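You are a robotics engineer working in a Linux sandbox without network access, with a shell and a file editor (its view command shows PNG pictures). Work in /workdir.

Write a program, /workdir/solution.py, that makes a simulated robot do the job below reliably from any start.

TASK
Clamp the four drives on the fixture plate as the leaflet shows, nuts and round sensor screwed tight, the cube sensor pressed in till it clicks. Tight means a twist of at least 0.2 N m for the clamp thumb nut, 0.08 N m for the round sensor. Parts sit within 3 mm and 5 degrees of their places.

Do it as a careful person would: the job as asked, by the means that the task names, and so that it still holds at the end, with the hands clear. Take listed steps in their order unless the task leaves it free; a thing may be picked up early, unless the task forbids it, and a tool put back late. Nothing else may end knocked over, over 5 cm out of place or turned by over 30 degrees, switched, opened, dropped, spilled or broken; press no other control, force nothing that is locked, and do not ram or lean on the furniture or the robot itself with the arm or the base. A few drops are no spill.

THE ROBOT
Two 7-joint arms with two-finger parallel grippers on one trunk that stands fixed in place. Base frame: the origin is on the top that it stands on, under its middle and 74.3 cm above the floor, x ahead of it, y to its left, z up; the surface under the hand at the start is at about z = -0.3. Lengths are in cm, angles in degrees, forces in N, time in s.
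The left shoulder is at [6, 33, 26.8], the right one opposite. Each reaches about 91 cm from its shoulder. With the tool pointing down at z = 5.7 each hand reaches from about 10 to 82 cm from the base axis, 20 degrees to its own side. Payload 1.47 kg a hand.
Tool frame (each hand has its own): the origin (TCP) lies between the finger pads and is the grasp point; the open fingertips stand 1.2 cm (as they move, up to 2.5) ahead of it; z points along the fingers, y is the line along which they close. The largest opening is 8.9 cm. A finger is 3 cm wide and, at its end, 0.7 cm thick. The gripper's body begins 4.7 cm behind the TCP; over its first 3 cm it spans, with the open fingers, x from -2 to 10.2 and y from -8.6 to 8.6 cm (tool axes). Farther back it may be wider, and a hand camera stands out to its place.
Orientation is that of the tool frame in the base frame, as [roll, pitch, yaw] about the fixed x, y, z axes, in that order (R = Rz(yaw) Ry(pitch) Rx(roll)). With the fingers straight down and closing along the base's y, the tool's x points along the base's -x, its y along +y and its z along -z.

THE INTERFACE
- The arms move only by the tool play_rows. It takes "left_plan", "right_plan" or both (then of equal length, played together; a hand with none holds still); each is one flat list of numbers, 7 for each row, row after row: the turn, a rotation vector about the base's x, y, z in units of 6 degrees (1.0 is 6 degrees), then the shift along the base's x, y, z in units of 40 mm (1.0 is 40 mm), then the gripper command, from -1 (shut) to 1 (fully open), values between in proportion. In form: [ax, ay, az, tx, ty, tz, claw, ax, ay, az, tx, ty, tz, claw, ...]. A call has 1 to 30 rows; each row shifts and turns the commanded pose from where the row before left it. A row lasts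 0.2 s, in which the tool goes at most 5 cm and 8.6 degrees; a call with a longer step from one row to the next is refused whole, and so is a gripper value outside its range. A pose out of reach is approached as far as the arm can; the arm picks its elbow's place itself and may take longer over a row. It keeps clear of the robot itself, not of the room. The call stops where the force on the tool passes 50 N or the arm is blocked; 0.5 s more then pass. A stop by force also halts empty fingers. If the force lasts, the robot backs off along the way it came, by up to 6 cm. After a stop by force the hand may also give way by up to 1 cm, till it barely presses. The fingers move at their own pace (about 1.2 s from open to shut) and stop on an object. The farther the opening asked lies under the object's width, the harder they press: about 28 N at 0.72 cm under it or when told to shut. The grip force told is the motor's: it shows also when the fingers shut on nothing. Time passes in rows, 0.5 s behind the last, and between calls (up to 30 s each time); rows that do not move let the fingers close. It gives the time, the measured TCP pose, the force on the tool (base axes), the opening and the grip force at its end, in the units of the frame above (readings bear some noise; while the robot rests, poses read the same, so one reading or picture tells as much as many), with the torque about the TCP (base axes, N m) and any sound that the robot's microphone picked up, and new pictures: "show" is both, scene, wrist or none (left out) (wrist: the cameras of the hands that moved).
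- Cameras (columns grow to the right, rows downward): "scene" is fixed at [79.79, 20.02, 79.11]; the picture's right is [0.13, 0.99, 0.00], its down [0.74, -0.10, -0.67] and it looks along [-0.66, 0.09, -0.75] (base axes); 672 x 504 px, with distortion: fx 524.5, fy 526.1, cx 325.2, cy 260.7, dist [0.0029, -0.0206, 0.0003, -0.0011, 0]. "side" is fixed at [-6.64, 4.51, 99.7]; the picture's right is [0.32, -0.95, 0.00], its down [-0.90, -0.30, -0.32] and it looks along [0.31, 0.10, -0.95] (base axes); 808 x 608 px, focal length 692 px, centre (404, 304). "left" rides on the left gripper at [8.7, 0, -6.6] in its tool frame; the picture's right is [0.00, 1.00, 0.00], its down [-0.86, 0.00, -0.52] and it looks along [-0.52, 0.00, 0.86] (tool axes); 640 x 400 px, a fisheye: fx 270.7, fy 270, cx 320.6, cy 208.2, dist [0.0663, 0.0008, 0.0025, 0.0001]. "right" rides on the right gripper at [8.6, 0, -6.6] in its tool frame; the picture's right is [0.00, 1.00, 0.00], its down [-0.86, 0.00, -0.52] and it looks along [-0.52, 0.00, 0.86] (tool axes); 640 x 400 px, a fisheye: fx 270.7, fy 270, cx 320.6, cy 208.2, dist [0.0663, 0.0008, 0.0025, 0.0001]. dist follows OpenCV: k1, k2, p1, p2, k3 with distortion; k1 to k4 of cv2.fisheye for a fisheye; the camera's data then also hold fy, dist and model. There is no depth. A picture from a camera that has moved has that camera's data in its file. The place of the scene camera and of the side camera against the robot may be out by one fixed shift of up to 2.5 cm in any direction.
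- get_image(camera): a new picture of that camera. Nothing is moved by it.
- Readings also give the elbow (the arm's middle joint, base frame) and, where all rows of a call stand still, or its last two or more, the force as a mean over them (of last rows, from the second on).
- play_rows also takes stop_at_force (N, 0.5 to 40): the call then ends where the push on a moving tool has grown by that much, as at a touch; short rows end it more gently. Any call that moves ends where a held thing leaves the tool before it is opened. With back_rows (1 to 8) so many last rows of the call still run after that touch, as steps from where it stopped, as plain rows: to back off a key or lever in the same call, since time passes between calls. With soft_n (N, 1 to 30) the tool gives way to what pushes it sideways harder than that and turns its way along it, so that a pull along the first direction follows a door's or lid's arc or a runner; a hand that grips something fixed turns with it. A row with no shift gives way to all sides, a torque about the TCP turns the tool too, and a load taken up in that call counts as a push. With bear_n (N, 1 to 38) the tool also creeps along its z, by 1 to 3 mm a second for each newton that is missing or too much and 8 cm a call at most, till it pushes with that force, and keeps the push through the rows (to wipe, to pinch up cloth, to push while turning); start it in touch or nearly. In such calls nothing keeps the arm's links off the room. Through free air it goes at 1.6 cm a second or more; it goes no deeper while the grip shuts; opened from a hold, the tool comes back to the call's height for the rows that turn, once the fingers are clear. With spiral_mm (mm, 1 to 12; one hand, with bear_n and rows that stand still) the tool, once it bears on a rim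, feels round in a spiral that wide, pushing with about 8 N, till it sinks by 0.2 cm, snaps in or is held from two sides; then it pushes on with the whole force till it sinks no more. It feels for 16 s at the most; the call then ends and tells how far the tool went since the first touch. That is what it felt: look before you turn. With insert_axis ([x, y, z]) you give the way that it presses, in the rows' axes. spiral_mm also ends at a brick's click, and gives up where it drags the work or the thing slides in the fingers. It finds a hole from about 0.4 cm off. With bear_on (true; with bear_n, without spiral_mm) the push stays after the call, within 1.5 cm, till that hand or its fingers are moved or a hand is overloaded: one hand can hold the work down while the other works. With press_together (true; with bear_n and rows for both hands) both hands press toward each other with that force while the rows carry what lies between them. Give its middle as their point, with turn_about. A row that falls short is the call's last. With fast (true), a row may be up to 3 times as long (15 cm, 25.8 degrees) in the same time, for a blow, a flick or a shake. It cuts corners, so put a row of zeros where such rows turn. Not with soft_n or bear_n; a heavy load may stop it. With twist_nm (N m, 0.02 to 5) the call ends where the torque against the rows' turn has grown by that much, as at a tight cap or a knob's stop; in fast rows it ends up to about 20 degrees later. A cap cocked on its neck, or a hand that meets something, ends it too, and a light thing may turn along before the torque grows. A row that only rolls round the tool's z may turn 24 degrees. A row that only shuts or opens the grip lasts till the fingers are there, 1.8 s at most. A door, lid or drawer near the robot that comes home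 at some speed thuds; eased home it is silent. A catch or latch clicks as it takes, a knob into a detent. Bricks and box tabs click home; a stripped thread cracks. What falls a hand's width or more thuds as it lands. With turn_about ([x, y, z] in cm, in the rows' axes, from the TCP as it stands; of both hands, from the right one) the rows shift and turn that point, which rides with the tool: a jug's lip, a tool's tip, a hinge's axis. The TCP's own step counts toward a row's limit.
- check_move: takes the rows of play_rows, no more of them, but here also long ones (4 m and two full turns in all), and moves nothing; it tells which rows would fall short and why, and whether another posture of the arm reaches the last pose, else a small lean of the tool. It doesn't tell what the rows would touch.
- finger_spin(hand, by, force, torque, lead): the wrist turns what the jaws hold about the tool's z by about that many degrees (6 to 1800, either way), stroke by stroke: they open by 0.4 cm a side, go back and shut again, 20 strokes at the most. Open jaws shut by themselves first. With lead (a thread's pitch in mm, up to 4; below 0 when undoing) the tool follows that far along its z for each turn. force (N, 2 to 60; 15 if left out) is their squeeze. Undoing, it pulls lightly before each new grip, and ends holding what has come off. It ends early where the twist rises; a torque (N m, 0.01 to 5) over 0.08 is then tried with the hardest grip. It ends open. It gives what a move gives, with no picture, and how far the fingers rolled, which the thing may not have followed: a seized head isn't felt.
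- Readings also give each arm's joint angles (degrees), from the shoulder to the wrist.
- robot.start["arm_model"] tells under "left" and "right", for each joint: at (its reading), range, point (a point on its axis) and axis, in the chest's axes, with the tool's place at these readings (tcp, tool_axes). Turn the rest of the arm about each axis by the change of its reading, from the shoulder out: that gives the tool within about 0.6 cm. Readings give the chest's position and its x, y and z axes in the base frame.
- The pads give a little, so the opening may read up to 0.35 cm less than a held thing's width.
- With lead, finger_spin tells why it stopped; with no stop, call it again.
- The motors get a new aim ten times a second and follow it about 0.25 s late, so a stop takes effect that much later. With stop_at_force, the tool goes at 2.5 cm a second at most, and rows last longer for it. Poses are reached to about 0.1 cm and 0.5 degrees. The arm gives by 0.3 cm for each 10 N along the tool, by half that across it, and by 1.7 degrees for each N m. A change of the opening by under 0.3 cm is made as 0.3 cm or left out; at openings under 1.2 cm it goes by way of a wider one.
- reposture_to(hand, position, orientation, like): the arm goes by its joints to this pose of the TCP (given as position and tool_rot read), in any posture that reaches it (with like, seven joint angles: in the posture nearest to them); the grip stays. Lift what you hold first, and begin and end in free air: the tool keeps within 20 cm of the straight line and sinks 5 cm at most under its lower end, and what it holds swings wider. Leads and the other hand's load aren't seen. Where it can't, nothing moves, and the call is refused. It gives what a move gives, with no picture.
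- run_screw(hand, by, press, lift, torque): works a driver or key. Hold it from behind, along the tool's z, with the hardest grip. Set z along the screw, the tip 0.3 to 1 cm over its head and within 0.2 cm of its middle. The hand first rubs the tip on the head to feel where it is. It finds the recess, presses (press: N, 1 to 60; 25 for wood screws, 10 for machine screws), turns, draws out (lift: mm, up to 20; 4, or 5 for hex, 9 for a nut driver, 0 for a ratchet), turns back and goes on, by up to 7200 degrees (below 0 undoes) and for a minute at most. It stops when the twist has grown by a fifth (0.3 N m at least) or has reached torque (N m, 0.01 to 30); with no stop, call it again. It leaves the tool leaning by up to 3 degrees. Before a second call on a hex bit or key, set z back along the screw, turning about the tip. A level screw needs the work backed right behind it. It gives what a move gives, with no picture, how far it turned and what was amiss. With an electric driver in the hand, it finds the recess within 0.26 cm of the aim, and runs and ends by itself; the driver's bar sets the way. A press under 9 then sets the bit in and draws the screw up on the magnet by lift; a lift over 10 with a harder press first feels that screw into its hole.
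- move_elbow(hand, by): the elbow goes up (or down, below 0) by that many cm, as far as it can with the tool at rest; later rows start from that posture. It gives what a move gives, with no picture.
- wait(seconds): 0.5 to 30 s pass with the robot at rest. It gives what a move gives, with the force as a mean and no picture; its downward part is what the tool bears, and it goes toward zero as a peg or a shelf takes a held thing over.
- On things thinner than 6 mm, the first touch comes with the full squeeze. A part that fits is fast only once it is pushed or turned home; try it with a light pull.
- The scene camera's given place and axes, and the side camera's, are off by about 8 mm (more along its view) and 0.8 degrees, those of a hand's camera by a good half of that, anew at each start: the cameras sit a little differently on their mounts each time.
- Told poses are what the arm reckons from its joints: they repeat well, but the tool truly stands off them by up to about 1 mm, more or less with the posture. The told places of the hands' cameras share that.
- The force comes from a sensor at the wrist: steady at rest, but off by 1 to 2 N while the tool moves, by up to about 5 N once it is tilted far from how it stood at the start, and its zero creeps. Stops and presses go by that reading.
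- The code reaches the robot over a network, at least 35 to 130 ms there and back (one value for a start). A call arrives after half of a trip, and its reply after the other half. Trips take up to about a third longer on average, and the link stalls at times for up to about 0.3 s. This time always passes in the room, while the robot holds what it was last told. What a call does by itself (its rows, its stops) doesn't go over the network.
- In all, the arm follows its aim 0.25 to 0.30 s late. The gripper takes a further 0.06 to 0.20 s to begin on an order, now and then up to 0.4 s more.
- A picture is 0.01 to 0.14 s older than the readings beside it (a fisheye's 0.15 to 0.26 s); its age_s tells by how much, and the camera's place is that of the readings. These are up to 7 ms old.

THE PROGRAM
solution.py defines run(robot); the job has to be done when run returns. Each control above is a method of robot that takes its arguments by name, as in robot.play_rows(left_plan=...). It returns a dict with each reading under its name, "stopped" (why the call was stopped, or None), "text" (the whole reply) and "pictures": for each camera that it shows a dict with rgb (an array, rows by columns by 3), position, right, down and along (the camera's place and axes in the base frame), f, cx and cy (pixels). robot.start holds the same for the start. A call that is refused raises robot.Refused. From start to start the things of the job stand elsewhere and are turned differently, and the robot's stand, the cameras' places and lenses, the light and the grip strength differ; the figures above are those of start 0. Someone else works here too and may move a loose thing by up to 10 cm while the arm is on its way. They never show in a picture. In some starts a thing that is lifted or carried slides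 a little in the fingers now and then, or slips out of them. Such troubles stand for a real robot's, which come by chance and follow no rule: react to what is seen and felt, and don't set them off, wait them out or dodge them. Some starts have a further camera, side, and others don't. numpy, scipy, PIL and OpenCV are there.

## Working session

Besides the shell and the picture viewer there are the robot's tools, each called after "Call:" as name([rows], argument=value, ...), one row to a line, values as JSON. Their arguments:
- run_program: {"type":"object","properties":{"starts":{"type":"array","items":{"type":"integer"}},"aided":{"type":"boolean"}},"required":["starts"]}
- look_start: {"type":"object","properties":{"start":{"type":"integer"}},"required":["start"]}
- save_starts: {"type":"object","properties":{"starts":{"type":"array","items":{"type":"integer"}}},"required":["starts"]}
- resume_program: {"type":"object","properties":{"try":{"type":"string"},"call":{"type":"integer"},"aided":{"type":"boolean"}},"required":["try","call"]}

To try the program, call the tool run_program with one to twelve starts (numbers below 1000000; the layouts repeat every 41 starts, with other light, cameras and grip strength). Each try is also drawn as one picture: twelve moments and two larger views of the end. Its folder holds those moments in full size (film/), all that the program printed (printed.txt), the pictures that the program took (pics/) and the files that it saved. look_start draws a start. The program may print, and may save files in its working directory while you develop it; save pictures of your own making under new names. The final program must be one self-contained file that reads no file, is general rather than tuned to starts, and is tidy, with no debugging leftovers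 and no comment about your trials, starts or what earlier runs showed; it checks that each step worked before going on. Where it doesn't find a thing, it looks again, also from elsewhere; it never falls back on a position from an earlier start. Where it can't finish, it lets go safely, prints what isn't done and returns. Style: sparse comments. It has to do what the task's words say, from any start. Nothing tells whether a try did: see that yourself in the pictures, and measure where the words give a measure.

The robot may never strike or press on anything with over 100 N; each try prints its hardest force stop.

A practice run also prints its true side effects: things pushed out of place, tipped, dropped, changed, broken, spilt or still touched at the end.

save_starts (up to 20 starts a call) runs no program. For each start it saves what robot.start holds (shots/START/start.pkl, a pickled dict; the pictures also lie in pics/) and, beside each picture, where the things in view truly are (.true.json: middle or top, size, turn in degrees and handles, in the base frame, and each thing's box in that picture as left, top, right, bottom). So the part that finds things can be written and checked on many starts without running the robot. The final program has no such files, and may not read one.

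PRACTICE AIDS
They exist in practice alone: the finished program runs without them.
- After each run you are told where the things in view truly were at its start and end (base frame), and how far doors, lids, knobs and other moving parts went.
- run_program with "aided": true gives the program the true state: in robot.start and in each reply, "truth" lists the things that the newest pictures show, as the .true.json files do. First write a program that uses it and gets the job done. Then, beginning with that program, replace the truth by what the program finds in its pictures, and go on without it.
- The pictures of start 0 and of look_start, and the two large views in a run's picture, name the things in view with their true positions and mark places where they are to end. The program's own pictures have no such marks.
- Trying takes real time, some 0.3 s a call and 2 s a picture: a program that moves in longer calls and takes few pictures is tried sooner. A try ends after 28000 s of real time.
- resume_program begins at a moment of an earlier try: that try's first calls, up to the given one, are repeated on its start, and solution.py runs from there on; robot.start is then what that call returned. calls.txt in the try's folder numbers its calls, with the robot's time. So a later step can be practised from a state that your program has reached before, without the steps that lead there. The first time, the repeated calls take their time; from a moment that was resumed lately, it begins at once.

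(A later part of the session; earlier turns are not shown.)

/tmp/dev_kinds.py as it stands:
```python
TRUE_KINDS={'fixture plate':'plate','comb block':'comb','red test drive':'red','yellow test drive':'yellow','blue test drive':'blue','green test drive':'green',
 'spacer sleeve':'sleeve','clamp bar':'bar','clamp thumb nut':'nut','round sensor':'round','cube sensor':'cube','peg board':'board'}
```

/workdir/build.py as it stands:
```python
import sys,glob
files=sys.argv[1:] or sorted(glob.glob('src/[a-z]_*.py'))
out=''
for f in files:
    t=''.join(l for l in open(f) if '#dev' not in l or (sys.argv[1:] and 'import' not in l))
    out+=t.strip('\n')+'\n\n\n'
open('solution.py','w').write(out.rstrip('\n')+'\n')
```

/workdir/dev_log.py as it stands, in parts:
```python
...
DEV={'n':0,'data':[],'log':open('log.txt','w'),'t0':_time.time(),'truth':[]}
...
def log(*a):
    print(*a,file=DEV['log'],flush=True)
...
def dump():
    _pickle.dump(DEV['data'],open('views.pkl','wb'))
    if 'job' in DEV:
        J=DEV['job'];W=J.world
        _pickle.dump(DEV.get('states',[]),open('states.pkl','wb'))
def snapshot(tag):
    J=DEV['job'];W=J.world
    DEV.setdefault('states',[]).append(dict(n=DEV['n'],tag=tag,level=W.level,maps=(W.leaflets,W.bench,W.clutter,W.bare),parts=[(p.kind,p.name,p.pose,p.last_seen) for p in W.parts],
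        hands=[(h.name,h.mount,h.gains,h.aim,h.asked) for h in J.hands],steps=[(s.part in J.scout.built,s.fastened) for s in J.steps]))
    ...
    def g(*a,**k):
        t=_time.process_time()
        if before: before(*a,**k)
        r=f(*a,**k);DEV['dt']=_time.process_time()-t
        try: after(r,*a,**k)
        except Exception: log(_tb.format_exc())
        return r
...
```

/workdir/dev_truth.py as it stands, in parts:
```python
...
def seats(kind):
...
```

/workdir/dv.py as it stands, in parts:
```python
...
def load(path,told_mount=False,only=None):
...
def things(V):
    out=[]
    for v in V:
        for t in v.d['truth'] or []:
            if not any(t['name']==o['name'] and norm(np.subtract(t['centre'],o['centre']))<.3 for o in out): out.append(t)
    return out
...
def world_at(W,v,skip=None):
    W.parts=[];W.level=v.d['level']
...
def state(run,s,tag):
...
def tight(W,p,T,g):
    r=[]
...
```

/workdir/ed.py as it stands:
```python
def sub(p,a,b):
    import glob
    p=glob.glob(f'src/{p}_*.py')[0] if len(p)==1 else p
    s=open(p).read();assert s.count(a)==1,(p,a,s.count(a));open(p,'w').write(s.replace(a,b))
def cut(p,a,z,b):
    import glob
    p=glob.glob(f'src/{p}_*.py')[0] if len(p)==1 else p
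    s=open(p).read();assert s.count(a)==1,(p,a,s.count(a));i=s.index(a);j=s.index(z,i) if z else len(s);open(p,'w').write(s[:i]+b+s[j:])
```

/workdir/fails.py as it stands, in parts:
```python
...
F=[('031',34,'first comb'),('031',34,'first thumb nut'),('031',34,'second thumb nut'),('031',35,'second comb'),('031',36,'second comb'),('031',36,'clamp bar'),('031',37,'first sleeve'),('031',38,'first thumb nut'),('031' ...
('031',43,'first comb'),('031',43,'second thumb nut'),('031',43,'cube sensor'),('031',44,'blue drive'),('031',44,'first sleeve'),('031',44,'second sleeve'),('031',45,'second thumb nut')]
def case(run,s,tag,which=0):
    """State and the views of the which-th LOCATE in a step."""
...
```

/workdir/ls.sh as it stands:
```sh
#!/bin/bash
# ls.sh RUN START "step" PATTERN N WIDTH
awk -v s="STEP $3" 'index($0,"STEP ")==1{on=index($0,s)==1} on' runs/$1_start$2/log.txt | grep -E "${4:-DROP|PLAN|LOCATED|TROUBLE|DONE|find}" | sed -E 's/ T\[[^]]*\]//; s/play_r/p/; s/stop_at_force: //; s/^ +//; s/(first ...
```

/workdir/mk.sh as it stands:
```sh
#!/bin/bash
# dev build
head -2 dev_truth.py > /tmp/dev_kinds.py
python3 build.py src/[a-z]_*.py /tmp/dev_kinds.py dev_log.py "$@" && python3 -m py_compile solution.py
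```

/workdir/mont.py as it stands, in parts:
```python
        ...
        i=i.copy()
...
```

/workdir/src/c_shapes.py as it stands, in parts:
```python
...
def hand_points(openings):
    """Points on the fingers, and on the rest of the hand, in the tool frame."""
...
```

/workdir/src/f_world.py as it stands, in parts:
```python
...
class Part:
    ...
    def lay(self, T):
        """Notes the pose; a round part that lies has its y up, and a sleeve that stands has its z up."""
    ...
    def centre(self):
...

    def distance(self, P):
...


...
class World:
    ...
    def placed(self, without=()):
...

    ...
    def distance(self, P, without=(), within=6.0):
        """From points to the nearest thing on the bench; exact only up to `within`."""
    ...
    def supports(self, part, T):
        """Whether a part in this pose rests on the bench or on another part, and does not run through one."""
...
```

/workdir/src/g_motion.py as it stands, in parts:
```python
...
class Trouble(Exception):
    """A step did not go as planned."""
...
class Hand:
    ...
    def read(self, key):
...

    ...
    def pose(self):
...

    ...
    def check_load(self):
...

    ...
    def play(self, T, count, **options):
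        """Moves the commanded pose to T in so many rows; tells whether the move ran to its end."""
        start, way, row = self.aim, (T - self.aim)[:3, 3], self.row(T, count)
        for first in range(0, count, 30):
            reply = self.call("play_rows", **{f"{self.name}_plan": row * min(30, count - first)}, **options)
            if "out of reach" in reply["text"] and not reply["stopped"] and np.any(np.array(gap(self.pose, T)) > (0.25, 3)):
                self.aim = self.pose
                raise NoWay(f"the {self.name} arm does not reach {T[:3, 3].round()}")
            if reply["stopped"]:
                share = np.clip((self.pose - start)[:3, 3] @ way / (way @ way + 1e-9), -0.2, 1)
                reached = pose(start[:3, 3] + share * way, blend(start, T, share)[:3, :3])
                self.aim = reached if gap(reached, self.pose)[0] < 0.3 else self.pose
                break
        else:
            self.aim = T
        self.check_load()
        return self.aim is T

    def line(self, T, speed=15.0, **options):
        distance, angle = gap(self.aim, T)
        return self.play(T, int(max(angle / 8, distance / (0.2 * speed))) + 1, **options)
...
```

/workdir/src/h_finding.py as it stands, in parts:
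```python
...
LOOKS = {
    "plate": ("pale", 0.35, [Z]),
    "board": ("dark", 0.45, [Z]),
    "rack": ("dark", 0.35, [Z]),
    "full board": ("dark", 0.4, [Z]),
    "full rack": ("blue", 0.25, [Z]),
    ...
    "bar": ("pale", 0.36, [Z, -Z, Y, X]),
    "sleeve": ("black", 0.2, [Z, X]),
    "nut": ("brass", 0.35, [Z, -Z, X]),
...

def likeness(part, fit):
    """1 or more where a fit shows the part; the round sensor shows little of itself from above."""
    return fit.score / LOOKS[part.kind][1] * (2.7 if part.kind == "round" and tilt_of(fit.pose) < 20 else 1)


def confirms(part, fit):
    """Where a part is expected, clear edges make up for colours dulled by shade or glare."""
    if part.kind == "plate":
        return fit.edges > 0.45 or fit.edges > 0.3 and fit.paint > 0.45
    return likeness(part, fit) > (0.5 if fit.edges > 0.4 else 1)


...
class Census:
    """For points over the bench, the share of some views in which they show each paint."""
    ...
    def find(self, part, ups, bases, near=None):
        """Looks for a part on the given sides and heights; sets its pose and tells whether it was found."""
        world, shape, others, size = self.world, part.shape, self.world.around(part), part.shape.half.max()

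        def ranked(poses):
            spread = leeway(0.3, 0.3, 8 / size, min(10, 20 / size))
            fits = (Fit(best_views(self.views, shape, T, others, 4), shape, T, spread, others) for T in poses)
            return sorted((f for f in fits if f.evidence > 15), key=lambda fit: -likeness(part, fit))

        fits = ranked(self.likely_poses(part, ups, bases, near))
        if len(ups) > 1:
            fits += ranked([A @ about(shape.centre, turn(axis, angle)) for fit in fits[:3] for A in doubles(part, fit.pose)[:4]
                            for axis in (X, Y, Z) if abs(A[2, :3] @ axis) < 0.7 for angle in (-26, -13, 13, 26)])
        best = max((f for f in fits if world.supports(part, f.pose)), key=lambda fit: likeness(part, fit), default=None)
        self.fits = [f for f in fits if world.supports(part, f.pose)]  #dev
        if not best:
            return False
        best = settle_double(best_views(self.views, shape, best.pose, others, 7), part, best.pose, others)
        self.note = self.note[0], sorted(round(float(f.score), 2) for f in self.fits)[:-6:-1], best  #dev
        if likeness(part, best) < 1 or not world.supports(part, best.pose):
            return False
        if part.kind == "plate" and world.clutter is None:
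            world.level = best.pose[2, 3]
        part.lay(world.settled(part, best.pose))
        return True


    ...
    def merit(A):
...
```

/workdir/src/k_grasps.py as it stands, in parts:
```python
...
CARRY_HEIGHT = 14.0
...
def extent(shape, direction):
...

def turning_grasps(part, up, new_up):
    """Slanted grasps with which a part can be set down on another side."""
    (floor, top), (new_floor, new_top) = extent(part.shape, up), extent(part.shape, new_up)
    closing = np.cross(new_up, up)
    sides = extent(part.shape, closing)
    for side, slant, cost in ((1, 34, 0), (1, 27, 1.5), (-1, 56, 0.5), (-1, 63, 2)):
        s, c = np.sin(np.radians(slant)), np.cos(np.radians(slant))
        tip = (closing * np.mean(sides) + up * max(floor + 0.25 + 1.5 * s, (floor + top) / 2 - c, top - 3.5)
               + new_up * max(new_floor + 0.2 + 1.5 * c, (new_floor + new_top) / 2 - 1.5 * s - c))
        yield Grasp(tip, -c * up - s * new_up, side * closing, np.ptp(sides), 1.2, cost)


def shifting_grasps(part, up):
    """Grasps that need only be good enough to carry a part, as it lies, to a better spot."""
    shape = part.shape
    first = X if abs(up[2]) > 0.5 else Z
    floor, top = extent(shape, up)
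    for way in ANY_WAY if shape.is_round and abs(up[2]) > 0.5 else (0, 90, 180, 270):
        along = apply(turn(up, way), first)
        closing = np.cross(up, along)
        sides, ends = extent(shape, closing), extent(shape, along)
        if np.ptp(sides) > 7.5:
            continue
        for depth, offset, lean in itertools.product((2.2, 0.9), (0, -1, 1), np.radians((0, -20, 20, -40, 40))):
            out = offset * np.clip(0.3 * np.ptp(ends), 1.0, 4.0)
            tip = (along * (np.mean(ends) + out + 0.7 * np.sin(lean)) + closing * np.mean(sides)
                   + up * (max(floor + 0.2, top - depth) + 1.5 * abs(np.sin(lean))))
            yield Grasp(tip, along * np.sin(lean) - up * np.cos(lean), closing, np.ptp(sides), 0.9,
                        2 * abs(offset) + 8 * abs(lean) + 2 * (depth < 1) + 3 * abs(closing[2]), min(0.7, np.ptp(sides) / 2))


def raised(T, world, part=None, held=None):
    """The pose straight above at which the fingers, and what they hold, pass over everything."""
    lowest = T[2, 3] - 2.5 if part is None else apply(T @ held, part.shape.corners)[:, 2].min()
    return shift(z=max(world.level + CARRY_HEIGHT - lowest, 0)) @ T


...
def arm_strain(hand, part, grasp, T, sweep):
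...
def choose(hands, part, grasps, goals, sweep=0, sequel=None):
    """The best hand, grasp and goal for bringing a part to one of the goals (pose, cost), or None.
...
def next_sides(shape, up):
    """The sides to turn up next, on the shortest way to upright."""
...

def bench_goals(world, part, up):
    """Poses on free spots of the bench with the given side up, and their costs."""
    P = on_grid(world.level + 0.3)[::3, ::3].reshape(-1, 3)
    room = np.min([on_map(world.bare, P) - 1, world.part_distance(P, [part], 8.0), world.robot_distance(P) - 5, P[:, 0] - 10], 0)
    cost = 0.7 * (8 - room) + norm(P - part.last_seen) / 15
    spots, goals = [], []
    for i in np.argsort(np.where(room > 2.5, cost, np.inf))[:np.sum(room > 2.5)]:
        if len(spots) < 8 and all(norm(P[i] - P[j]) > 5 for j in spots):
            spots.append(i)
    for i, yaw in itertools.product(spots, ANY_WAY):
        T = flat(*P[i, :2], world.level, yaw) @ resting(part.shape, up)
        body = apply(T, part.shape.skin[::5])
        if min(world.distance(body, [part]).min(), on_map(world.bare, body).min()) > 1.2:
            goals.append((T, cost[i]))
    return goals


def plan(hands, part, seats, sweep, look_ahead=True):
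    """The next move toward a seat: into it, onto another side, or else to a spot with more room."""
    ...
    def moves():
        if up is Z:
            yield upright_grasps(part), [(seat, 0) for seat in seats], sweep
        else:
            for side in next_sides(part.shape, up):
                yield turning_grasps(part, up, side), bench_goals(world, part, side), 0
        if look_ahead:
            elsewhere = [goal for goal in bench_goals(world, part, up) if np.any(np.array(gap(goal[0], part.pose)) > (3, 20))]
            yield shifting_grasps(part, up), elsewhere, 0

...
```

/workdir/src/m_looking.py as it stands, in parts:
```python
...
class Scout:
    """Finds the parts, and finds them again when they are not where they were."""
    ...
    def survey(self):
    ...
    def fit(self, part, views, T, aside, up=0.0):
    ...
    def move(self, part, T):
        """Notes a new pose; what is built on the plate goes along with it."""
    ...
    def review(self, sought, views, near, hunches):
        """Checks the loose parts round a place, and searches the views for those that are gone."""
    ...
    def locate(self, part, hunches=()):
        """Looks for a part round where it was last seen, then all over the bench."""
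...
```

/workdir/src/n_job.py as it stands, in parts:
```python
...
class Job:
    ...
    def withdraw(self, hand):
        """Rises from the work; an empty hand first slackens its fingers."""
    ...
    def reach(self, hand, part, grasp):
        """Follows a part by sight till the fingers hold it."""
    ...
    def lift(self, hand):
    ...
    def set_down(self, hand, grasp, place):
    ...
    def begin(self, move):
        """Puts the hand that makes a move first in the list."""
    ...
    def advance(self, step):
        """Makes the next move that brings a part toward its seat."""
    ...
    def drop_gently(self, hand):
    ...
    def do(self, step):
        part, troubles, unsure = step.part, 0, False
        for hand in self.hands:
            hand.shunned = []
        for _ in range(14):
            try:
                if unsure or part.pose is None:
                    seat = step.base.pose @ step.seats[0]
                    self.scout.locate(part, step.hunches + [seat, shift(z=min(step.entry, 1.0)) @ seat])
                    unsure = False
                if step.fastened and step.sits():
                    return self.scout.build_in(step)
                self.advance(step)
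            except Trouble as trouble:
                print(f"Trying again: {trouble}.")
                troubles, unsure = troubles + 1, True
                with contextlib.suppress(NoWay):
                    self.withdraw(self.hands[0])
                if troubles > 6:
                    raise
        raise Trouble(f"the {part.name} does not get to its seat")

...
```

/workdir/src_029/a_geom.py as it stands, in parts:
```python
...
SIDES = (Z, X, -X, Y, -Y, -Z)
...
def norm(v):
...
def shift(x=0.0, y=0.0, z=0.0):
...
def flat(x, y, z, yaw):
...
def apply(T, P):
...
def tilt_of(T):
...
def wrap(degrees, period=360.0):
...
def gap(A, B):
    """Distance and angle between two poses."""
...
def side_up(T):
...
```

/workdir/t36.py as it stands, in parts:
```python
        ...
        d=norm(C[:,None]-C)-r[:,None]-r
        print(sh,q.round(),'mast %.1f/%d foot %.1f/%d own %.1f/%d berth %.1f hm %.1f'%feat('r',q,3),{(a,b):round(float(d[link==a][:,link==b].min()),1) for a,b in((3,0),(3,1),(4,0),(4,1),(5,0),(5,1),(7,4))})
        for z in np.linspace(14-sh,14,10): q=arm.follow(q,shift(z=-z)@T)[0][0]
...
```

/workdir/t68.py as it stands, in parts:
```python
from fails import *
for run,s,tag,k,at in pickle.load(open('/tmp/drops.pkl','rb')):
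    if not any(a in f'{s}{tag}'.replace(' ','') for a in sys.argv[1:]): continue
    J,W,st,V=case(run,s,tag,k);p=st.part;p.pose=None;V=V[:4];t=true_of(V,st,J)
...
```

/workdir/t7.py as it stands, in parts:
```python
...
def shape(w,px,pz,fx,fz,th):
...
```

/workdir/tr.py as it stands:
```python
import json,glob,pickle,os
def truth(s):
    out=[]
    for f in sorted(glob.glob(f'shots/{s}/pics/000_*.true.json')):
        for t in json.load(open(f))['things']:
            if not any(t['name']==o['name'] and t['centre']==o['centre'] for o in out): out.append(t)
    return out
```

```bash
cd /workdir && cat > /tmp/e.py <<'E'
from ed import *
cut('h','def likeness(','def confirms','''def likeness(part, fit):
    """1 or more where a fit shows the part. An upright round sensor shows little; shadows resemble a lying sleeve."""
    allowance = {("round", True): 2.7, ("sleeve", False): 0.58}.get((part.kind, abs(fit.pose[2, 2]) > 0.94), 1)
    return fit.score / LOOKS[part.kind][1] * allowance


''')
sub('h','"sleeve": ("black", 0.2,','"sleeve": ("black", 0.26,')
sub('h','''            return sorted((f for f in fits if f.evidence > 15), key=lambda fit: -likeness(part, fit))
''','''            return sorted((f for f in fits if f.evidence > 15), key=merit, reverse=True)
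''')
sub('h','''        def ranked(poses):
''','''        def merit(fit):
            return likeness(part, fit) * min(1, fit.evidence / (30 * size))

        def ranked(poses):
''')
sub('h','''world.supports(part, f.pose)), key=lambda fit: likeness(part, fit), default=None)''','''world.supports(part, f.pose)), key=merit, default=None)''')
sub('n','''                if troubles > 6:
''','''                if troubles == 4:
                    part.pose = part.last_seen = None
                if troubles > 7:
''')
E
PYTHONPATH=. python3 /tmp/e.py
cat > t69.py <<'E'
from fails import *
# the whole review after each drop
for i,(run,s,tag,k,at) in enumerate(pickle.load(open('/tmp/drops.pkl','rb'))):
    if i%2!=int(sys.argv[1]) or not any(a in f'{s}{tag}'.replace(' ','') for a in sys.argv[2:]): continue
    origin=state(run,s,tag)[2].part.pose
    J,W,st,V=case(run,s,tag,k);p=st.part;p.pose=None;p.last_seen=at;V=V[:4]
    c=[x for x in things(V) if TRUE_KINDS.get(x['name'])==p.kind]
    seat=st.base.pose@st.seats[0];t0=time.time();before={q:q.centre for q in W.placed()}
    r=J.scout.review(p,V,at,[origin,seat,shift(z=min(st.entry,1))@seat])
    t=r and c and min(c,key=lambda x:norm(x['centre']-p.centre))
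    ch=[q.name for q,x in before.items() if q.pose is None or norm(q.centre-x)>.5]
    if ch or not t or norm(t['centre']-p.centre)>.35 or abs(wrap(tilt_of(p.pose)-t['tilt']))>6: print(s,tag,r,t and ((p.centre-t['centre']).round(1),round(tilt_of(p.pose)),t['tilt']),ch,'%.0fs'%(time.time()-t0),flush=True)
print('end')
E
cat > t70.py <<'E'
from dv import *
# the survey's finding on all recorded starts
P=sorted(glob.glob('runs/02[459]_*')+glob.glob('runs/03[1-9]_*'))
for path in P[int(sys.argv[1])::2]:
    if not os.path.exists(path+'/views.pkl') or sys.argv[2:] and not any(a in path for a in sys.argv[2:]): continue
    _,H,V=load(path,False,lambda i,d,D:d['tag'] is None);V=[v for v in V if v]
    if len(V)<8: continue
    st=pickle.load(open(path+'/states.pkl','rb'))[0]
    for n,m,g,*_ in st['hands']: H[n].mount,H[n].gains=m,g
    J=Job(Rb);S=J.scout;S.tour=lambda:V[:];S.circle=lambda p:[];import m_looking;m_looking.calibrate=lambda v:0
    L={};f0=Census.__dict__.get('f0',Census.find);Census.f0=f0
    def f(self,part,*a):
        r=f0(self,part,*a);L[part.name]=round(likeness(part,self.note[2]),2) if self.note[2] else 0;return r
    Census.find=f;t0=time.time();S.survey();T=things(V);bad=[]
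    for p in J.world.parts:
        c=[norm(x['centre']-p.centre) for x in T if TRUE_KINDS.get(x['name'])==p.kind] if p.pose is not None else [99]
        if c and min(c)>(1 if p.kind in('board',) else .4): bad.append((p.name,round(float(min(c)),1)))
    print(path[5:],bad,{k:float(v) for k,v in L.items() if v<1.25},'%.0fs'%(time.time()-t0),flush=True)
E
export OMP_NUM_THREADS=1; python3 t69.py 0 '' > /tmp/o1 2>&1 & python3 t69.py 1 '' > /tmp/o2 2>&1; wait; cat /tmp/o1 /tmp/o2
```

```text
40 second sleeve True (array([ 1.6, 13.4, -5.5]), 12, 90) [] 7s
43 cube sensor True [] [] 7s
44 blue drive False False [] 14s
end
40 first sleeve True (array([-0. ,  0.1,  0.1]), 99, 81) [] 7s
end
```

```bash
cd /workdir && cat > t71.py <<'E'
from dv import *
import re
# re-run logged single fits of one kind with the current code
out=[]
for path in sorted(glob.glob('runs/02[59]_*')+glob.glob('runs/031_*'))[int(sys.argv[1])::2]:
    rows=[m for m in re.finditer(r'  fit v(\d+) (\w+ '+sys.argv[2]+r') (\d+) ([\d.]+) e([\d.]+) p([\d.]+) s([\d.]+) n(\d+) moved \[(.*?)\] (?:off\[(.*?)\].*/(\d+)|-)',open(path+'/log.txt').read())]
    need={int(m[1])-j for m in rows for j in range(int(m[3]))}
    W,H,V=load(path,True,lambda i,d,D:i in need);seen=set()
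    for m in rows:
        i,n=int(m[1]),int(m[3])
        if (i,n,m[2]) in seen or n>4: continue
        seen.add((i,n,m[2]));world_at(W,V[i]);p=next(q for q in W.parts if q.name==m[2])
        if p.pose is None: continue
        S=Scout(W,list(H.values()),W.parts[0]);f=S.fit(p,V[i-n+1:i+1],p.pose,float(m[4]))
        c=[norm(x['centre']-apply(f.pose,p.shape.centre)) for x in things(V[i-n+1:i+1]) if TRUE_KINDS.get(x['name'])==p.kind]
        if f.evidence>6: out.append((min(c,default=50),f.edges,f.paint,float(m[6]),f.evidence,n,tilt_of(p.pose),likeness(p,f),confirms(p,f)))
np.save(f'/tmp/f{sys.argv[1]}.npy',out)
E
cat > t71b.py <<'E'
import numpy as np
np.set_printoptions(suppress=True,precision=2,linewidth=200)
o=np.r_[np.load('/tmp/f0.npy'),np.load('/tmp/f1.npy')];g=o[o[:,0]<.5];b=o[(o[:,0]>1)&(o[:,6]<20)]
print(len(g),len(b));print('true e,p,oldp,n',np.percentile(g[:,1:5],[0,2,10,50],axis=0).T);print('false',np.percentile(b[:,1:5],[50,90,98,100],axis=0).T)
print(g[g[:,-1]==0][:6]);print(b[b[:,-1]==1][:6])
E
export OMP_NUM_THREADS=1; python3 t71.py 0 sleeve & python3 t71.py 1 sleeve; wait; python3 t71b.py
```

```text
341 0
true e,p,oldp,n [[ 0.38  0.44  0.5   0.63]
 [ 0.33  0.47  0.63  0.85]
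 [ 0.09  0.3   0.47  0.78]
 [23.86 24.77 33.29 68.7 ]]Traceback (most recent call last):
  File "/workdir/t71b.py", line 4, in <module>
    print(len(g),len(b));print('true e,p,oldp,n',np.percentile(g[:,1:5],[0,2,10,50],axis=0).T);print('false',np.percentile(b[:,1:5],[50,90,98,100],axis=0).T)
                                                                                                             ~~~~~~~~~~~~~^^^^^^^^^^^^^^^^^^^^^^^^^^^^^^^^
    return _quantile_unchecked(
        a, q, axis, out, overwrite_input, method, keepdims, weights)
    return _ureduce(a,
                    func=_quantile_ureduce_func,
    ...<5 lines>...
                    overwrite_input=overwrite_input,
                    method=method)
    r = func(a, **kwargs)
    result = _quantile(arr,
                       quantiles=q,
    ...<2 lines>...
                       out=out,
                       weights=wgt)
    slices_having_nans = np.isnan(arr[-1, ...])
                                  ~~~^^^^^^^^^
IndexError: index -1 is out of bounds for axis 0 with size 0
```

```bash
cd /workdir && sed -i 's/"sleeve": ("black", 0.26,/"sleeve": ("black", 0.32,/; s/("sleeve", False): 0.58/("sleeve", False): 0.7/' src/h_finding.py && python3 - <<'E'
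import numpy as np
np.set_printoptions(suppress=True,precision=2,linewidth=200)
o=np.r_[np.load('/tmp/f0.npy'),np.load('/tmp/f1.npy')];g=o[o[:,0]<.5];s=g[:,1]*g[:,2]
print(g[np.argsort(s)[:7],:7]);print(np.sort(s[g[:,5]==4]))
E
export OMP_NUM_THREADS=1; python3 t69.py 0 sleeve & python3 t69.py 1 sleeve; wait
```

```text
[[ 0.06  0.58  0.33  0.1  36.71  1.    0.  ]
 [ 0.11  0.59  0.35  0.17 39.02  1.    0.02]
 [ 0.11  0.53  0.41  0.41 84.05  1.    0.  ]
 [ 0.12  0.54  0.41  0.38 39.69  1.    0.1 ]
 [ 0.27  0.53  0.43  0.42 82.05  1.    0.  ]
 [ 0.23  0.57  0.41  0.28 70.64  1.    0.  ]
 [ 0.06  0.58  0.42  0.41 36.34  1.    0.03]]
[0.25 0.29 0.32 0.33 0.33 0.34 0.35 0.35 0.36 0.37 0.38 0.38 0.4  0.4  0.42 0.45 0.48 0.49 0.49 0.51 0.52 0.53 0.53 0.53 0.55 0.55 0.56 0.57 0.58 0.58 0.59 0.59 0.59 0.6  0.6  0.61 0.62 0.62 0.63
 0.63 0.64 0.66]
40 first sleeve True (array([-0. ,  0.1,  0.1]), 99, 81) [] 6s
end
end
```

```bash
cd /workdir && cat > /tmp/e.py <<'E'
from ed import *
cut('h','def likeness(','def confirms','''def likeness(part, fit):
    """1 or more where a fit shows the part. Shadows are as black as a sleeve; an upright round sensor shows little."""
    share, upright = fit.score / LOOKS[part.kind][1], abs(fit.pose[2, 2]) > 0.94
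    if part.kind == "sleeve":
        return min(share, fit.edges / (0.42 if upright else 0.56))
    return share * (2.7 if part.kind == "round" and upright else 1)


''')
sub('h','"sleeve": ("black", 0.32,','"sleeve": ("black", 0.24,')
E
PYTHONPATH=. python3 /tmp/e.py
export OMP_NUM_THREADS=1; python3 t69.py 0 sleeve & python3 t69.py 1 sleeve; wait; (python3 t70.py 0 > /tmp/o1 2>&1 &) ; ./ls.sh 031 43 cube "PLAN|TROUBLE|LOCATED|TOUCH|stopped" 12 200 | tail -8
```

```text
40 first sleeve True (array([-0. ,  0.1,  0.1]), 99, 81) [] 6s
end
end
TROUBLE the cube sensor slipped out of the fingers
LOCATED cube sensor [40.34 8.28 0.2 ] -
PLAN cube sensor sweep 0 ('left', 'cost 0.0', 'open 2.47', 'bench', array([42. , 7.3 , 0.12])) 1s
#1039 2078.3 l p5 {4} p[42.06,8.39,1.95] r[180.0,-0.2,-90.2] F[0.4,0.4,0.0] w1.6/27.4 stopped in row 5 (left hand): the force on the tool changed by as much as was asked; the commanded pose now lies o
PLAN cube sensor sweep 0 ('left', 'cost 0.0', 'open 2.77', 'bench', array([42. , 8.4 , -0.67])) 4s
#1050 2099.4 l p21 {5.0} p[42.08,9.91,7.85] r[-179.8,34.0,90.2] F[0.1,0.7,0.7] w2.81/0.1 stopped in row 20 (left hand): the force on the tool changed by as much as was asked; the commanded pose now li
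TROUBLE something is in the way of the cube sensor
LOCATED cube sensor [42.05 8.32 0.19] -
```

```bash
cd /workdir && ./ls.sh 031 43 cube "stopped in" 12 115 | tail -5; ls runs/031_start43/film | tail -4; cat > t72.py <<'E'
from fails import *
J,W,st,V=case(*F[12],1)
for p in W.placed():
    if norm(p.centre[:2]-[42,10])<20: print(p.name,p.centre.round(1),round(tilt_of(p.pose)),end='; ')
print([(t['name'],t['centre'],t['size']) for t in things(V) if norm(np.array(t['centre'][:2])-[42,10])<16])
cv2.imwrite('v/a.png',np.hstack([v.rgb[:,70:570,::-1] for v in V[:2]]))
E
OMP_NUM_THREADS=1 python3 t72.py
```

```text
#1050 2099.4 l p21 {5.0} p[42.08,9.91,7.85] r[-179.8,34.0,90.2] F[0.1,0.7,0.7] w2.81/0.1 stopped in row 20 (left ha
#1074 2140.8 r p20 {5.0} p[42.11,10.05,7.95] r[-179.9,34.0,90.2] F[-2.7,-6.0,1.4] w2.81/0.0 stopped in row 19 (righ
#1094 2177.3 r p20 {5.0} p[42.1,10.13,8.04] r[179.9,33.7,90.4] F[-3.2,-2.8,0.7] w2.81/0.2 stopped in row 19 (right 
#1119 2220.6 l p20 {5.0} p[42.14,10.41,9.81] r[-179.9,-56.2,-89.1] F[0.5,-0.3,1.4] w2.81/0.1 stopped in row 15 (lef
#1142 2256.0 l p20 {5.0} p[42.13,10.1,7.83] r[-179.9,34.0,89.6] F[0.1,0.8,0.6] w2.81/0.0 stopped in row 20 (left ha
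08_1196s.png
09_1547s.png
10_1903s.png
11_2263s.png
fixture plate [29.5 23.4  5. ] 0; round sensor [24.5 15.8  3.3] 0; second comb [34.3 23.5  2.1] 0; second sleeve [29.7 16.2  4.8] 0; clamp bar [29.5 23.4  9.2] 0; cube sensor [40.3  8.3  0.2] 91; board [24.5  6.9 -0.4] 0; []
```

View /workdir/v/a.png

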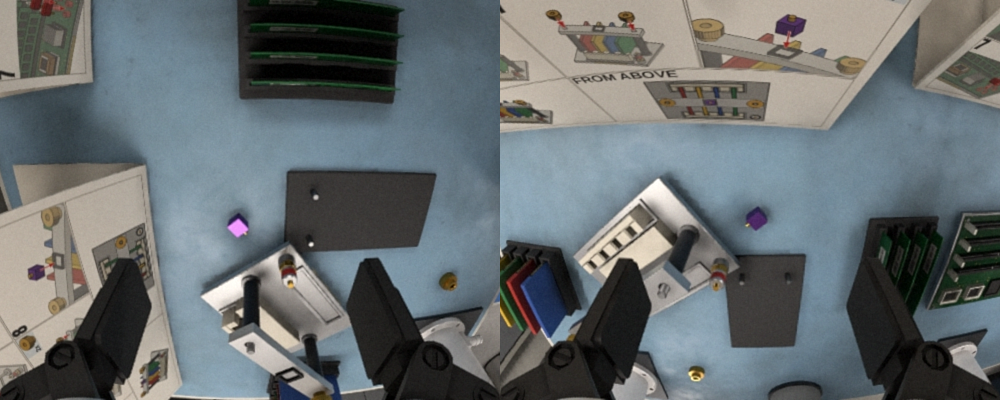

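```bash
cd /workdir && cat > t73.py <<'E'
import pickle,glob,numpy as np,collections,sys
M=collections.defaultdict(list)
for path in sorted(f for r in sys.argv[1:] for f in glob.glob(f'runs/{r}_*/views.pkl')):
    last=None
    for d in pickle.load(open(path,'rb')):
        t=next((t for t in d['truth'] or [] if t['name']=='fixture plate'),None)
        if t:
            if last and d['tag']: M[d['tag'].split()[-1] if 'sensor' not in d['tag'] else d['tag'][:5]].append((abs((t['yaw']-last['yaw']+90)%180-90),round(float(np.linalg.norm(np.subtract(t['centre'],last['centre']))),1),path[5:-10],d['n']))
            last=t
for k,v in M.items(): print(k,sum(x[0]>=2 or x[1]>=.3 for x in v),[x for x in sorted(v,key=lambda x:-x[0]-5*x[1])[:4] if x[0]>=2 or x[1]>=.3])
E
python3 t73.py 024 025 029 031; ./ls.sh 031 43 "first thumb" "finger" 12 420 | sed 's/ r\[.*q\[[^]]*\]//'
```

```text
round 2 [(1.0, 2.1, '024_start14', 57), (1.0, 0.3, '025_start11', 132)]
comb 0 []
drive 0 []
sleeve 0 []
bar 0 []
nut 2 [(35.0, 5.8, '031_start43', 906)]
cube  0 []
TROUBLE the nut slipped out of the fingers
#740 1446.0 l finger {by: 1080,torque: 0.3,lead: 1.1} p[29.29,30.58,12.99] d0 fingers rolled: 1080.0 | strokes: 7
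#741 1511.8 l finger {by: 1080,torque: 0.3,lead: 1.1} p[29.29,30.58,12.62] d0 fingers rolled: 970.0 | strokes: 6
#742 1547.0 l finger {by: 1080,torque: 0.3,lead: 1.1} p[29.25,30.62,12.54] d0 fingers rolled: 125.0 | strokes: 4 | stopped: the twist at the wrist rose to the torque asked for
```

```bash
cd /workdir && grep -E "^STEP|^ +#(74[0-9]|90[0-6]) |FAILED" runs/031_start43/log.txt | cut -c1-110 | sed -n '9,24p'; ./ls.sh 031 43 "first thumb" "fit.*plate|DONE" 12 | tail -3;  ./ls.sh 031 43 "second thumb" "fit.*plate|stopped|TROU" 12 140; cat /tmp/o1 | grep -v '\[\] {}'
```

```text
   #740 1446.0 l finger {by: 1080,torque: 0.3,lead: 1.1} p[29.29,30.58,12.99] r[-179.1,1.4,-148.6] F[0.0,0.1,-
   #741 1511.8 l finger {by: 1080,torque: 0.3,lead: 1.1} p[29.29,30.58,12.62] r[179.3,1.5,140.9] F[0.1,0.1,-0.
   #742 1547.0 l finger {by: 1080,torque: 0.3,lead: 1.1} p[29.25,30.62,12.54] r[-179.5,0.4,-127.2] F[0.1,0.2,-
   #743 1547.9 l play_r1  p[29.25,30.62,12.54] r[-179.5,0.4,-127.2] F[0.0,0.3,-0.4] T[-0.06,0.02,-0.01] w3.83/
   #744 1550.2 l play_r8 {stop_at_force: 8} p[29.24,30.62,16.55] r[-179.4,0.4,-127.2] F[0.2,0.2,-0.7] T[-0.04,
STEP second thumb nut call 746 t 1551.3
   #747 1553.8 l play_r1  p[29.24,30.64,16.54] r[-179.5,0.4,-127.2] F[0.2,0.1,-0.6] T[-0.04,0.05,-0.01] w3.83/
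   #748 1556.3 l repost  p[37.77,5.87,31.41] r[-124.8,-46.4,-129.9] F[0.0,-0.1,-0.2] T[-0.07,0.03,0.0] w3.83/0
   #749 1558.8 l repost  p[16.29,21.38,16.22] r[-179.8,0.0,-80.5] F[0.2,0.1,-0.5] T[-0.03,0.05,-0.01] w3.83/0.
   #900 1821.0 r play_r9  p[13.62,15.59,5.85] r[-179.6,34.2,-35.6] F[-1.4,-0.3,-0.5] T[0.07,-0.16,-0.08] w0.0/
   #901 1823.8 r repost  p[60.2,-33.14,17.72] r[176.8,19.5,-94.0] F[0.0,0.2,0.0] T[-0.01,-0.01,0.01] w0.0/22.7
   #902 1825.6 r repost  p[14.12,-80.75,41.45] r[173.2,0.8,-163.6] F[-0.7,-0.6,0.3] T[0.1,-0.12,0.0] w0.0/22.4
   #903 1828.3 l repost  p[34.63,25.5,43.09] r[167.5,-3.2,-5.3] F[0.1,0.6,-0.5] T[-0.12,0.03,-0.01] w8.87/0.0 
   #904 1830.9 l repost  p[12.32,9.08,18.94] r[-179.9,-6.0,-89.8] F[-0.1,0.6,-0.4] T[-0.11,0.01,-0.01] w8.87/0
FAILED second thumb nut the fingers did not close on the second thumb nut
STEP cube sensor call 966 t 1935.8
fit v150 fixture plate 2 0.12 e0.59 p0.95 s0.56 n863 moved [-0.01 -0. 0. ] off[-0.03 -0.12 0.06] yaw0.5 tilt0.0/0
fit v151 fixture plate 1 0.15 e0.62 p0.86 s0.53 n526 moved [0.02 0.13 0. ] off[-0.01 0.01 0.06] yaw-0.4 tilt0.0/0
DONE nut [0.09 0.21 0. ]
TROUBLE the nut slipped out of the fingers
fit v157 fixture plate 4 0.25 e0.60 p0.90 s0.54 n1718 moved [-0.02 -0.04 0.02] off[-0.03 -0.03 0.07] yaw-0.4 tilt0.0/0
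TROUBLE the fingers did not close on the nut
fit v163 fixture plate 4 0.25 e0.60 p0.90 s0.53 n1831 moved [-0.01 0.01 0.02] -
TROUBLE the left arm finds no way to [18. -5. 16.]
#829 1696.4 l p5 {4} p[11.4,16.5,2.18] r[-179.8,-56.1,-23.1] F[-0.4,-0.1,0.4] w2.59/27.5 stopped in row 5 (left hand): the force on the tool
TROUBLE the nut slipped out of the fingers
#899 1820.0 r p1 p[13.66,15.59,2.89] r[-179.6,34.2,-35.5] F[-1.0,-0.6,0.6] w0.0/23.1 stopped in row 1 (right hand): the held thing left the 
TROUBLE the fingers did not close on the nut
#900 1821.0 r p9 p[13.62,15.59,5.85] r[-179.6,34.2,-35.6] F[-1.4,-0.3,-0.5] w0.0/22.8 stopped in row 3 (right hand): the held thing left the
#931 1874.8 r p6 {38} p[12.83,16.54,4.06] r[-179.8,33.9,-28.4] F[-1.4,-0.7,-0.9] w0.0/22.9 stopped in row 5 (right hand): the held thing lef
TROUBLE the nut slipped out of the fingers
```

```bash
cd /workdir && grep -h "left the tool" runs/0[23]*/log.txt | sed -E 's/.* (play_r|repost|finger|wait)[0-9]* .* w([0-9.]+)\/.*/\1 \2/' | awk '{print $1, ($2>0.3?"held "$2:"shut")}' | sort | uniq -c; grep -h "left the tool" runs/031_start43/log.txt | head -1 | sed 's/.*stopped in/stopped in/'; cat /tmp/o1 | wc -l;  grep -v '\[\] {}' /tmp/o1
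cat > t74.py <<'E'
from fails import *
for k in (5,8):
    run,s,tag,kk,at=next(c for c in pickle.load(open('/tmp/drops.pkl','rb')) if c[:3]==F[k])
    J,W,st,V=case(run,s,tag,kk);p=st.part;p.pose=None;Census(V[:4],W).find(p,[-Z],[0.],at);print(p.centre,tilt_of(p.pose),next_sides(p.shape,-Z+0))
    seats=[st.base.pose@x for x in st.seats]
    for i in range(4):
        t0=time.time();m=plan(J.hands,p,seats,0)
        if not m: print('none');break
        P=np.concatenate(hand_points((m[1].width,m[1].opening))[1:]);own=p.distance(apply(p.pose@m[1].tool,P)).min()
        print(m[0].name,m[1].cost,m[1].tool[:3,3],m[2][:3,3],side_up(m[2]),'own %.1f'%own,'%.0fs'%(time.time()-t0));p.lay(m[2])
        if any(m[2] is x for x in seats): break
E
OMP_NUM_THREADS=1 python3 t74.py
```

```text
     19 play_r shut
      4 repost shut
stopped in row 1 (right hand): the held thing left the tool; the commanded pose is now the measured one
2
[47.421 14.773 -0.231] 180.0 [array([1., 0., 0.]), array([-1., -0., -0.])]
left 0.5 [ 0.185  0.    -1.234] [44.799 19.709  7.567] [1. 0. 0.] own 1.8 1s
left 0 [7.087 0.    2.779] [44.4   20.4   -1.028] [0. 0. 1.] own 2.6 1s
right 0.0 [0.    0.    2.647] [25.869 12.892  8.067] [0. 0. 1.] own 3.8 0s
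[38.463  6.983 -0.233] 179.99999914622634 [array([1., 0., 0.]), array([-1., -0., -0.])]
none
```

```bash
cd /workdir && cat > /tmp/e.py <<'E'
from ed import *
sub('g','''        self.check_load()
        return self.aim is T
''','''        self.check_load()
        if not self.load and self.aim is not start and "left the tool" in (reply["stopped"] or ""):
            return self.play(T, count, **options)
        return self.aim is T
'''.replace(' and self.aim is not start',''))
sub('k','''    return shift(z=max(world.level + CARRY_HEIGHT - lowest, 0)) @ T
''','''    tops = [world.level + CARRY_HEIGHT] + [p.centre[2] + np.abs(p.pose[2, :3]) @ p.shape.half + 1.4 for p in world.placed()]
    return shift(z=max(max(tops) - lowest, 0)) @ T
''')
sub('k','''    sides = extent(part.shape, closing)
    for side, slant''','''    sides = extent(part.shape, closing)
    # To get round the middle of a nut's disc, the fingertips have to stand out past its rim.
    new_floor -= 0.55 * (part.kind == "nut" and up[2] < 0)
    for side, slant''')
sub('k','''        for depth, offset, lean in itertools.product((2.2, 0.9), (0, -1, 1), np.radians((0, -20, 20, -40, 40))):''','''        for depth, spare, offset, lean in itertools.product((2.2, 0.9), (0.9, 0.45), (0, -1, 1), np.radians((0, -20, 20, -40, 40))):''')
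sub('k','''closing, np.ptp(sides), 0.9,
                        2 * abs(offset) + 8 * abs(lean) + 2 * (depth < 1) + 3 * abs(closing[2]), min(0.7, np.ptp(sides) / 2))''','''closing, np.ptp(sides), spare,
                        2 * abs(offset) + 8 * abs(lean) + 2 * (depth < 1) + 3 * abs(closing[2]) + 5 * (0.9 - spare),
                        min(0.7, np.ptp(sides) / 2))''')
E
PYTHONPATH=. python3 /tmp/e.py; cat >> t74.py <<'E'
up=SIDES[-1]
for name,gs in [('turn',[g for s in next_sides(p.shape,up) for g in turning_grasps(p,up,s)]),('shift',list(shifting_grasps(p,up)))]:
    r=sorted([(tight(W,p,p.pose@g.tool,g),g) for g in gs],key=lambda s:-float(s[0].split()[0]))
    print('  ',name,[a for a,g in r[:3]],'reach',sum(np.isfinite(arm_strain(h,p,g,p.pose@g.tool,0)) for a,g in r if float(a.split()[0])>0 for h in J.hands))
print('   goals',len(bench_goals(W,p,up)),[len(bench_goals(W,p,s)) for s in next_sides(p.shape,up)])
E
OMP_NUM_THREADS=1 python3 t74.py
```

```text
[47.421 14.773 -0.231] 180.0 [array([1., 0., 0.]), array([-1., -0., -0.])]
left 0.5 [ 0.185  0.    -1.234] [44.799 19.709  7.567] [1. 0. 0.] own 1.8 1s
left 0 [7.087 0.    2.779] [44.4   20.4   -1.028] [0. 0. 1.] own 2.6 2s
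right 0.0 [0.    0.    2.647] [25.869 12.892  8.067] [0. 0. 1.] own 3.8 0s
[38.463  6.983 -0.233] 179.99999914622634 [array([1., 0., 0.]), array([-1., -0., -0.])]
left 9.042526803190928 [-4.58   0.    -1.871] [43.2    6.     0.564] [-0. -0. -1.] own 3.8 3s
left 0.5 [ 0.185  0.    -1.234] [43.2    5.202  7.564] [1. 0. 0.] own 1.8 3s
left 0 [7.087 0.    2.779] [43.2    6.    -1.031] [0. 0. 1.] own 2.6 2s
left 0.0 [0.    0.    2.647] [29.225  9.933  8.064] [0. 0. 1.] own 3.8 0s
   turn ['-6.57 1 table', '-6.57 1 table', '-7.13 1 table'] reach 0
   shift ['-7.57 1 table', '-7.57 1 table', '-7.57 1 table'] reach 0
   goals 32 [96, 96]
```

```bash
cd /workdir && cat > /tmp/e.py <<'E'
from ed import *
sub('k','''    # To get round the middle of a nut's disc, the fingertips have to stand out past its rim.
    new_floor -= 0.55 * (part.kind == "nut" and up[2] < 0)
''','')
sub('k','def turning_grasps(part, up, new_up):','def turning_grasps(part, up, new_up, overhang=0.0):')
sub('k','max(new_floor + 0.2 + 1.5 * c,','max(new_floor + 0.2 - overhang + 1.5 * c,')
sub('k','def bench_goals(world, part, up):','def bench_goals(world, part, up, height=0.0):')
sub('k','T = flat(*P[i, :2], world.level, yaw)','T = flat(*P[i, :2], world.level + height, yaw)')
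sub('k','''            for side in next_sides(part.shape, up):
                yield turning_grasps(part, up, side), bench_goals(world, part, side), 0
''','''            # To get round the middle of an upturned nut, the fingertips have to stand out past its rim.
            overhang = 0.5 * (part.kind == "nut" and up[2] < 0)
            for side in next_sides(part.shape, up):
                yield turning_grasps(part, up, side, overhang), bench_goals(world, part, side, 0.7 * overhang), 0
''')
E
PYTHONPATH=. python3 /tmp/e.py
cat > exp_flip.py <<'E'
_do1=Job.do
def _until(self,step,done,move):
    part,unsure=step.part,False
    for h in self.hands: h.shunned=[]
    for _ in range(7):
        try:
            if unsure or part.pose is None: self.scout.locate(part,step.hunches);unsure=False
            if done(side_up(part.pose)): return True
            move()
        except Trouble:
            unsure=True
            with contextlib.suppress(Trouble): self.drop_gently(self.hands[0]);self.withdraw(self.hands[0])
    return False
def _expdo(self,step):
    part=step.part
    if part.kind not in('bar','nut'): return
    DEV['tag']=part.name;log('STEP',part.name,'call',DEV['n']);snapshot(part.name);dump()
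    def over():
        up=side_up(part.pose)
        for side in ([X,-X] if up is Z else [SIDES[-1]]):
            m=choose(self.hands,part,turning_grasps(part,up,side),bench_goals(self.world,part,side))
            if m: break
        else: m=choose(self.hands,part,shifting_grasps(part,up),[g for g in bench_goals(self.world,part,up) if gap(g[0],part.pose)[0]>4])
        if not m: raise Trouble('no flip')
        hand,grasp,goal=self.begin(m);log('OVER',side_up(goal));self.reach(hand,part,grasp);self.lift(hand);self.set_down(hand,grasp,goal)
    a=_until(self,step,lambda up:up[2]<0,over);log('FLIPPED',a)
    b=a and _until(self,step,lambda up:up is Z,lambda:self.advance(step));log('BACK',b);print(part.kind,a,b)
Job.do=_expdo
E
./mk.sh exp_flip.py; cat /tmp/o1 | wc -l;  grep -v '\[\] {}' /tmp/o1
```

```text
5
```

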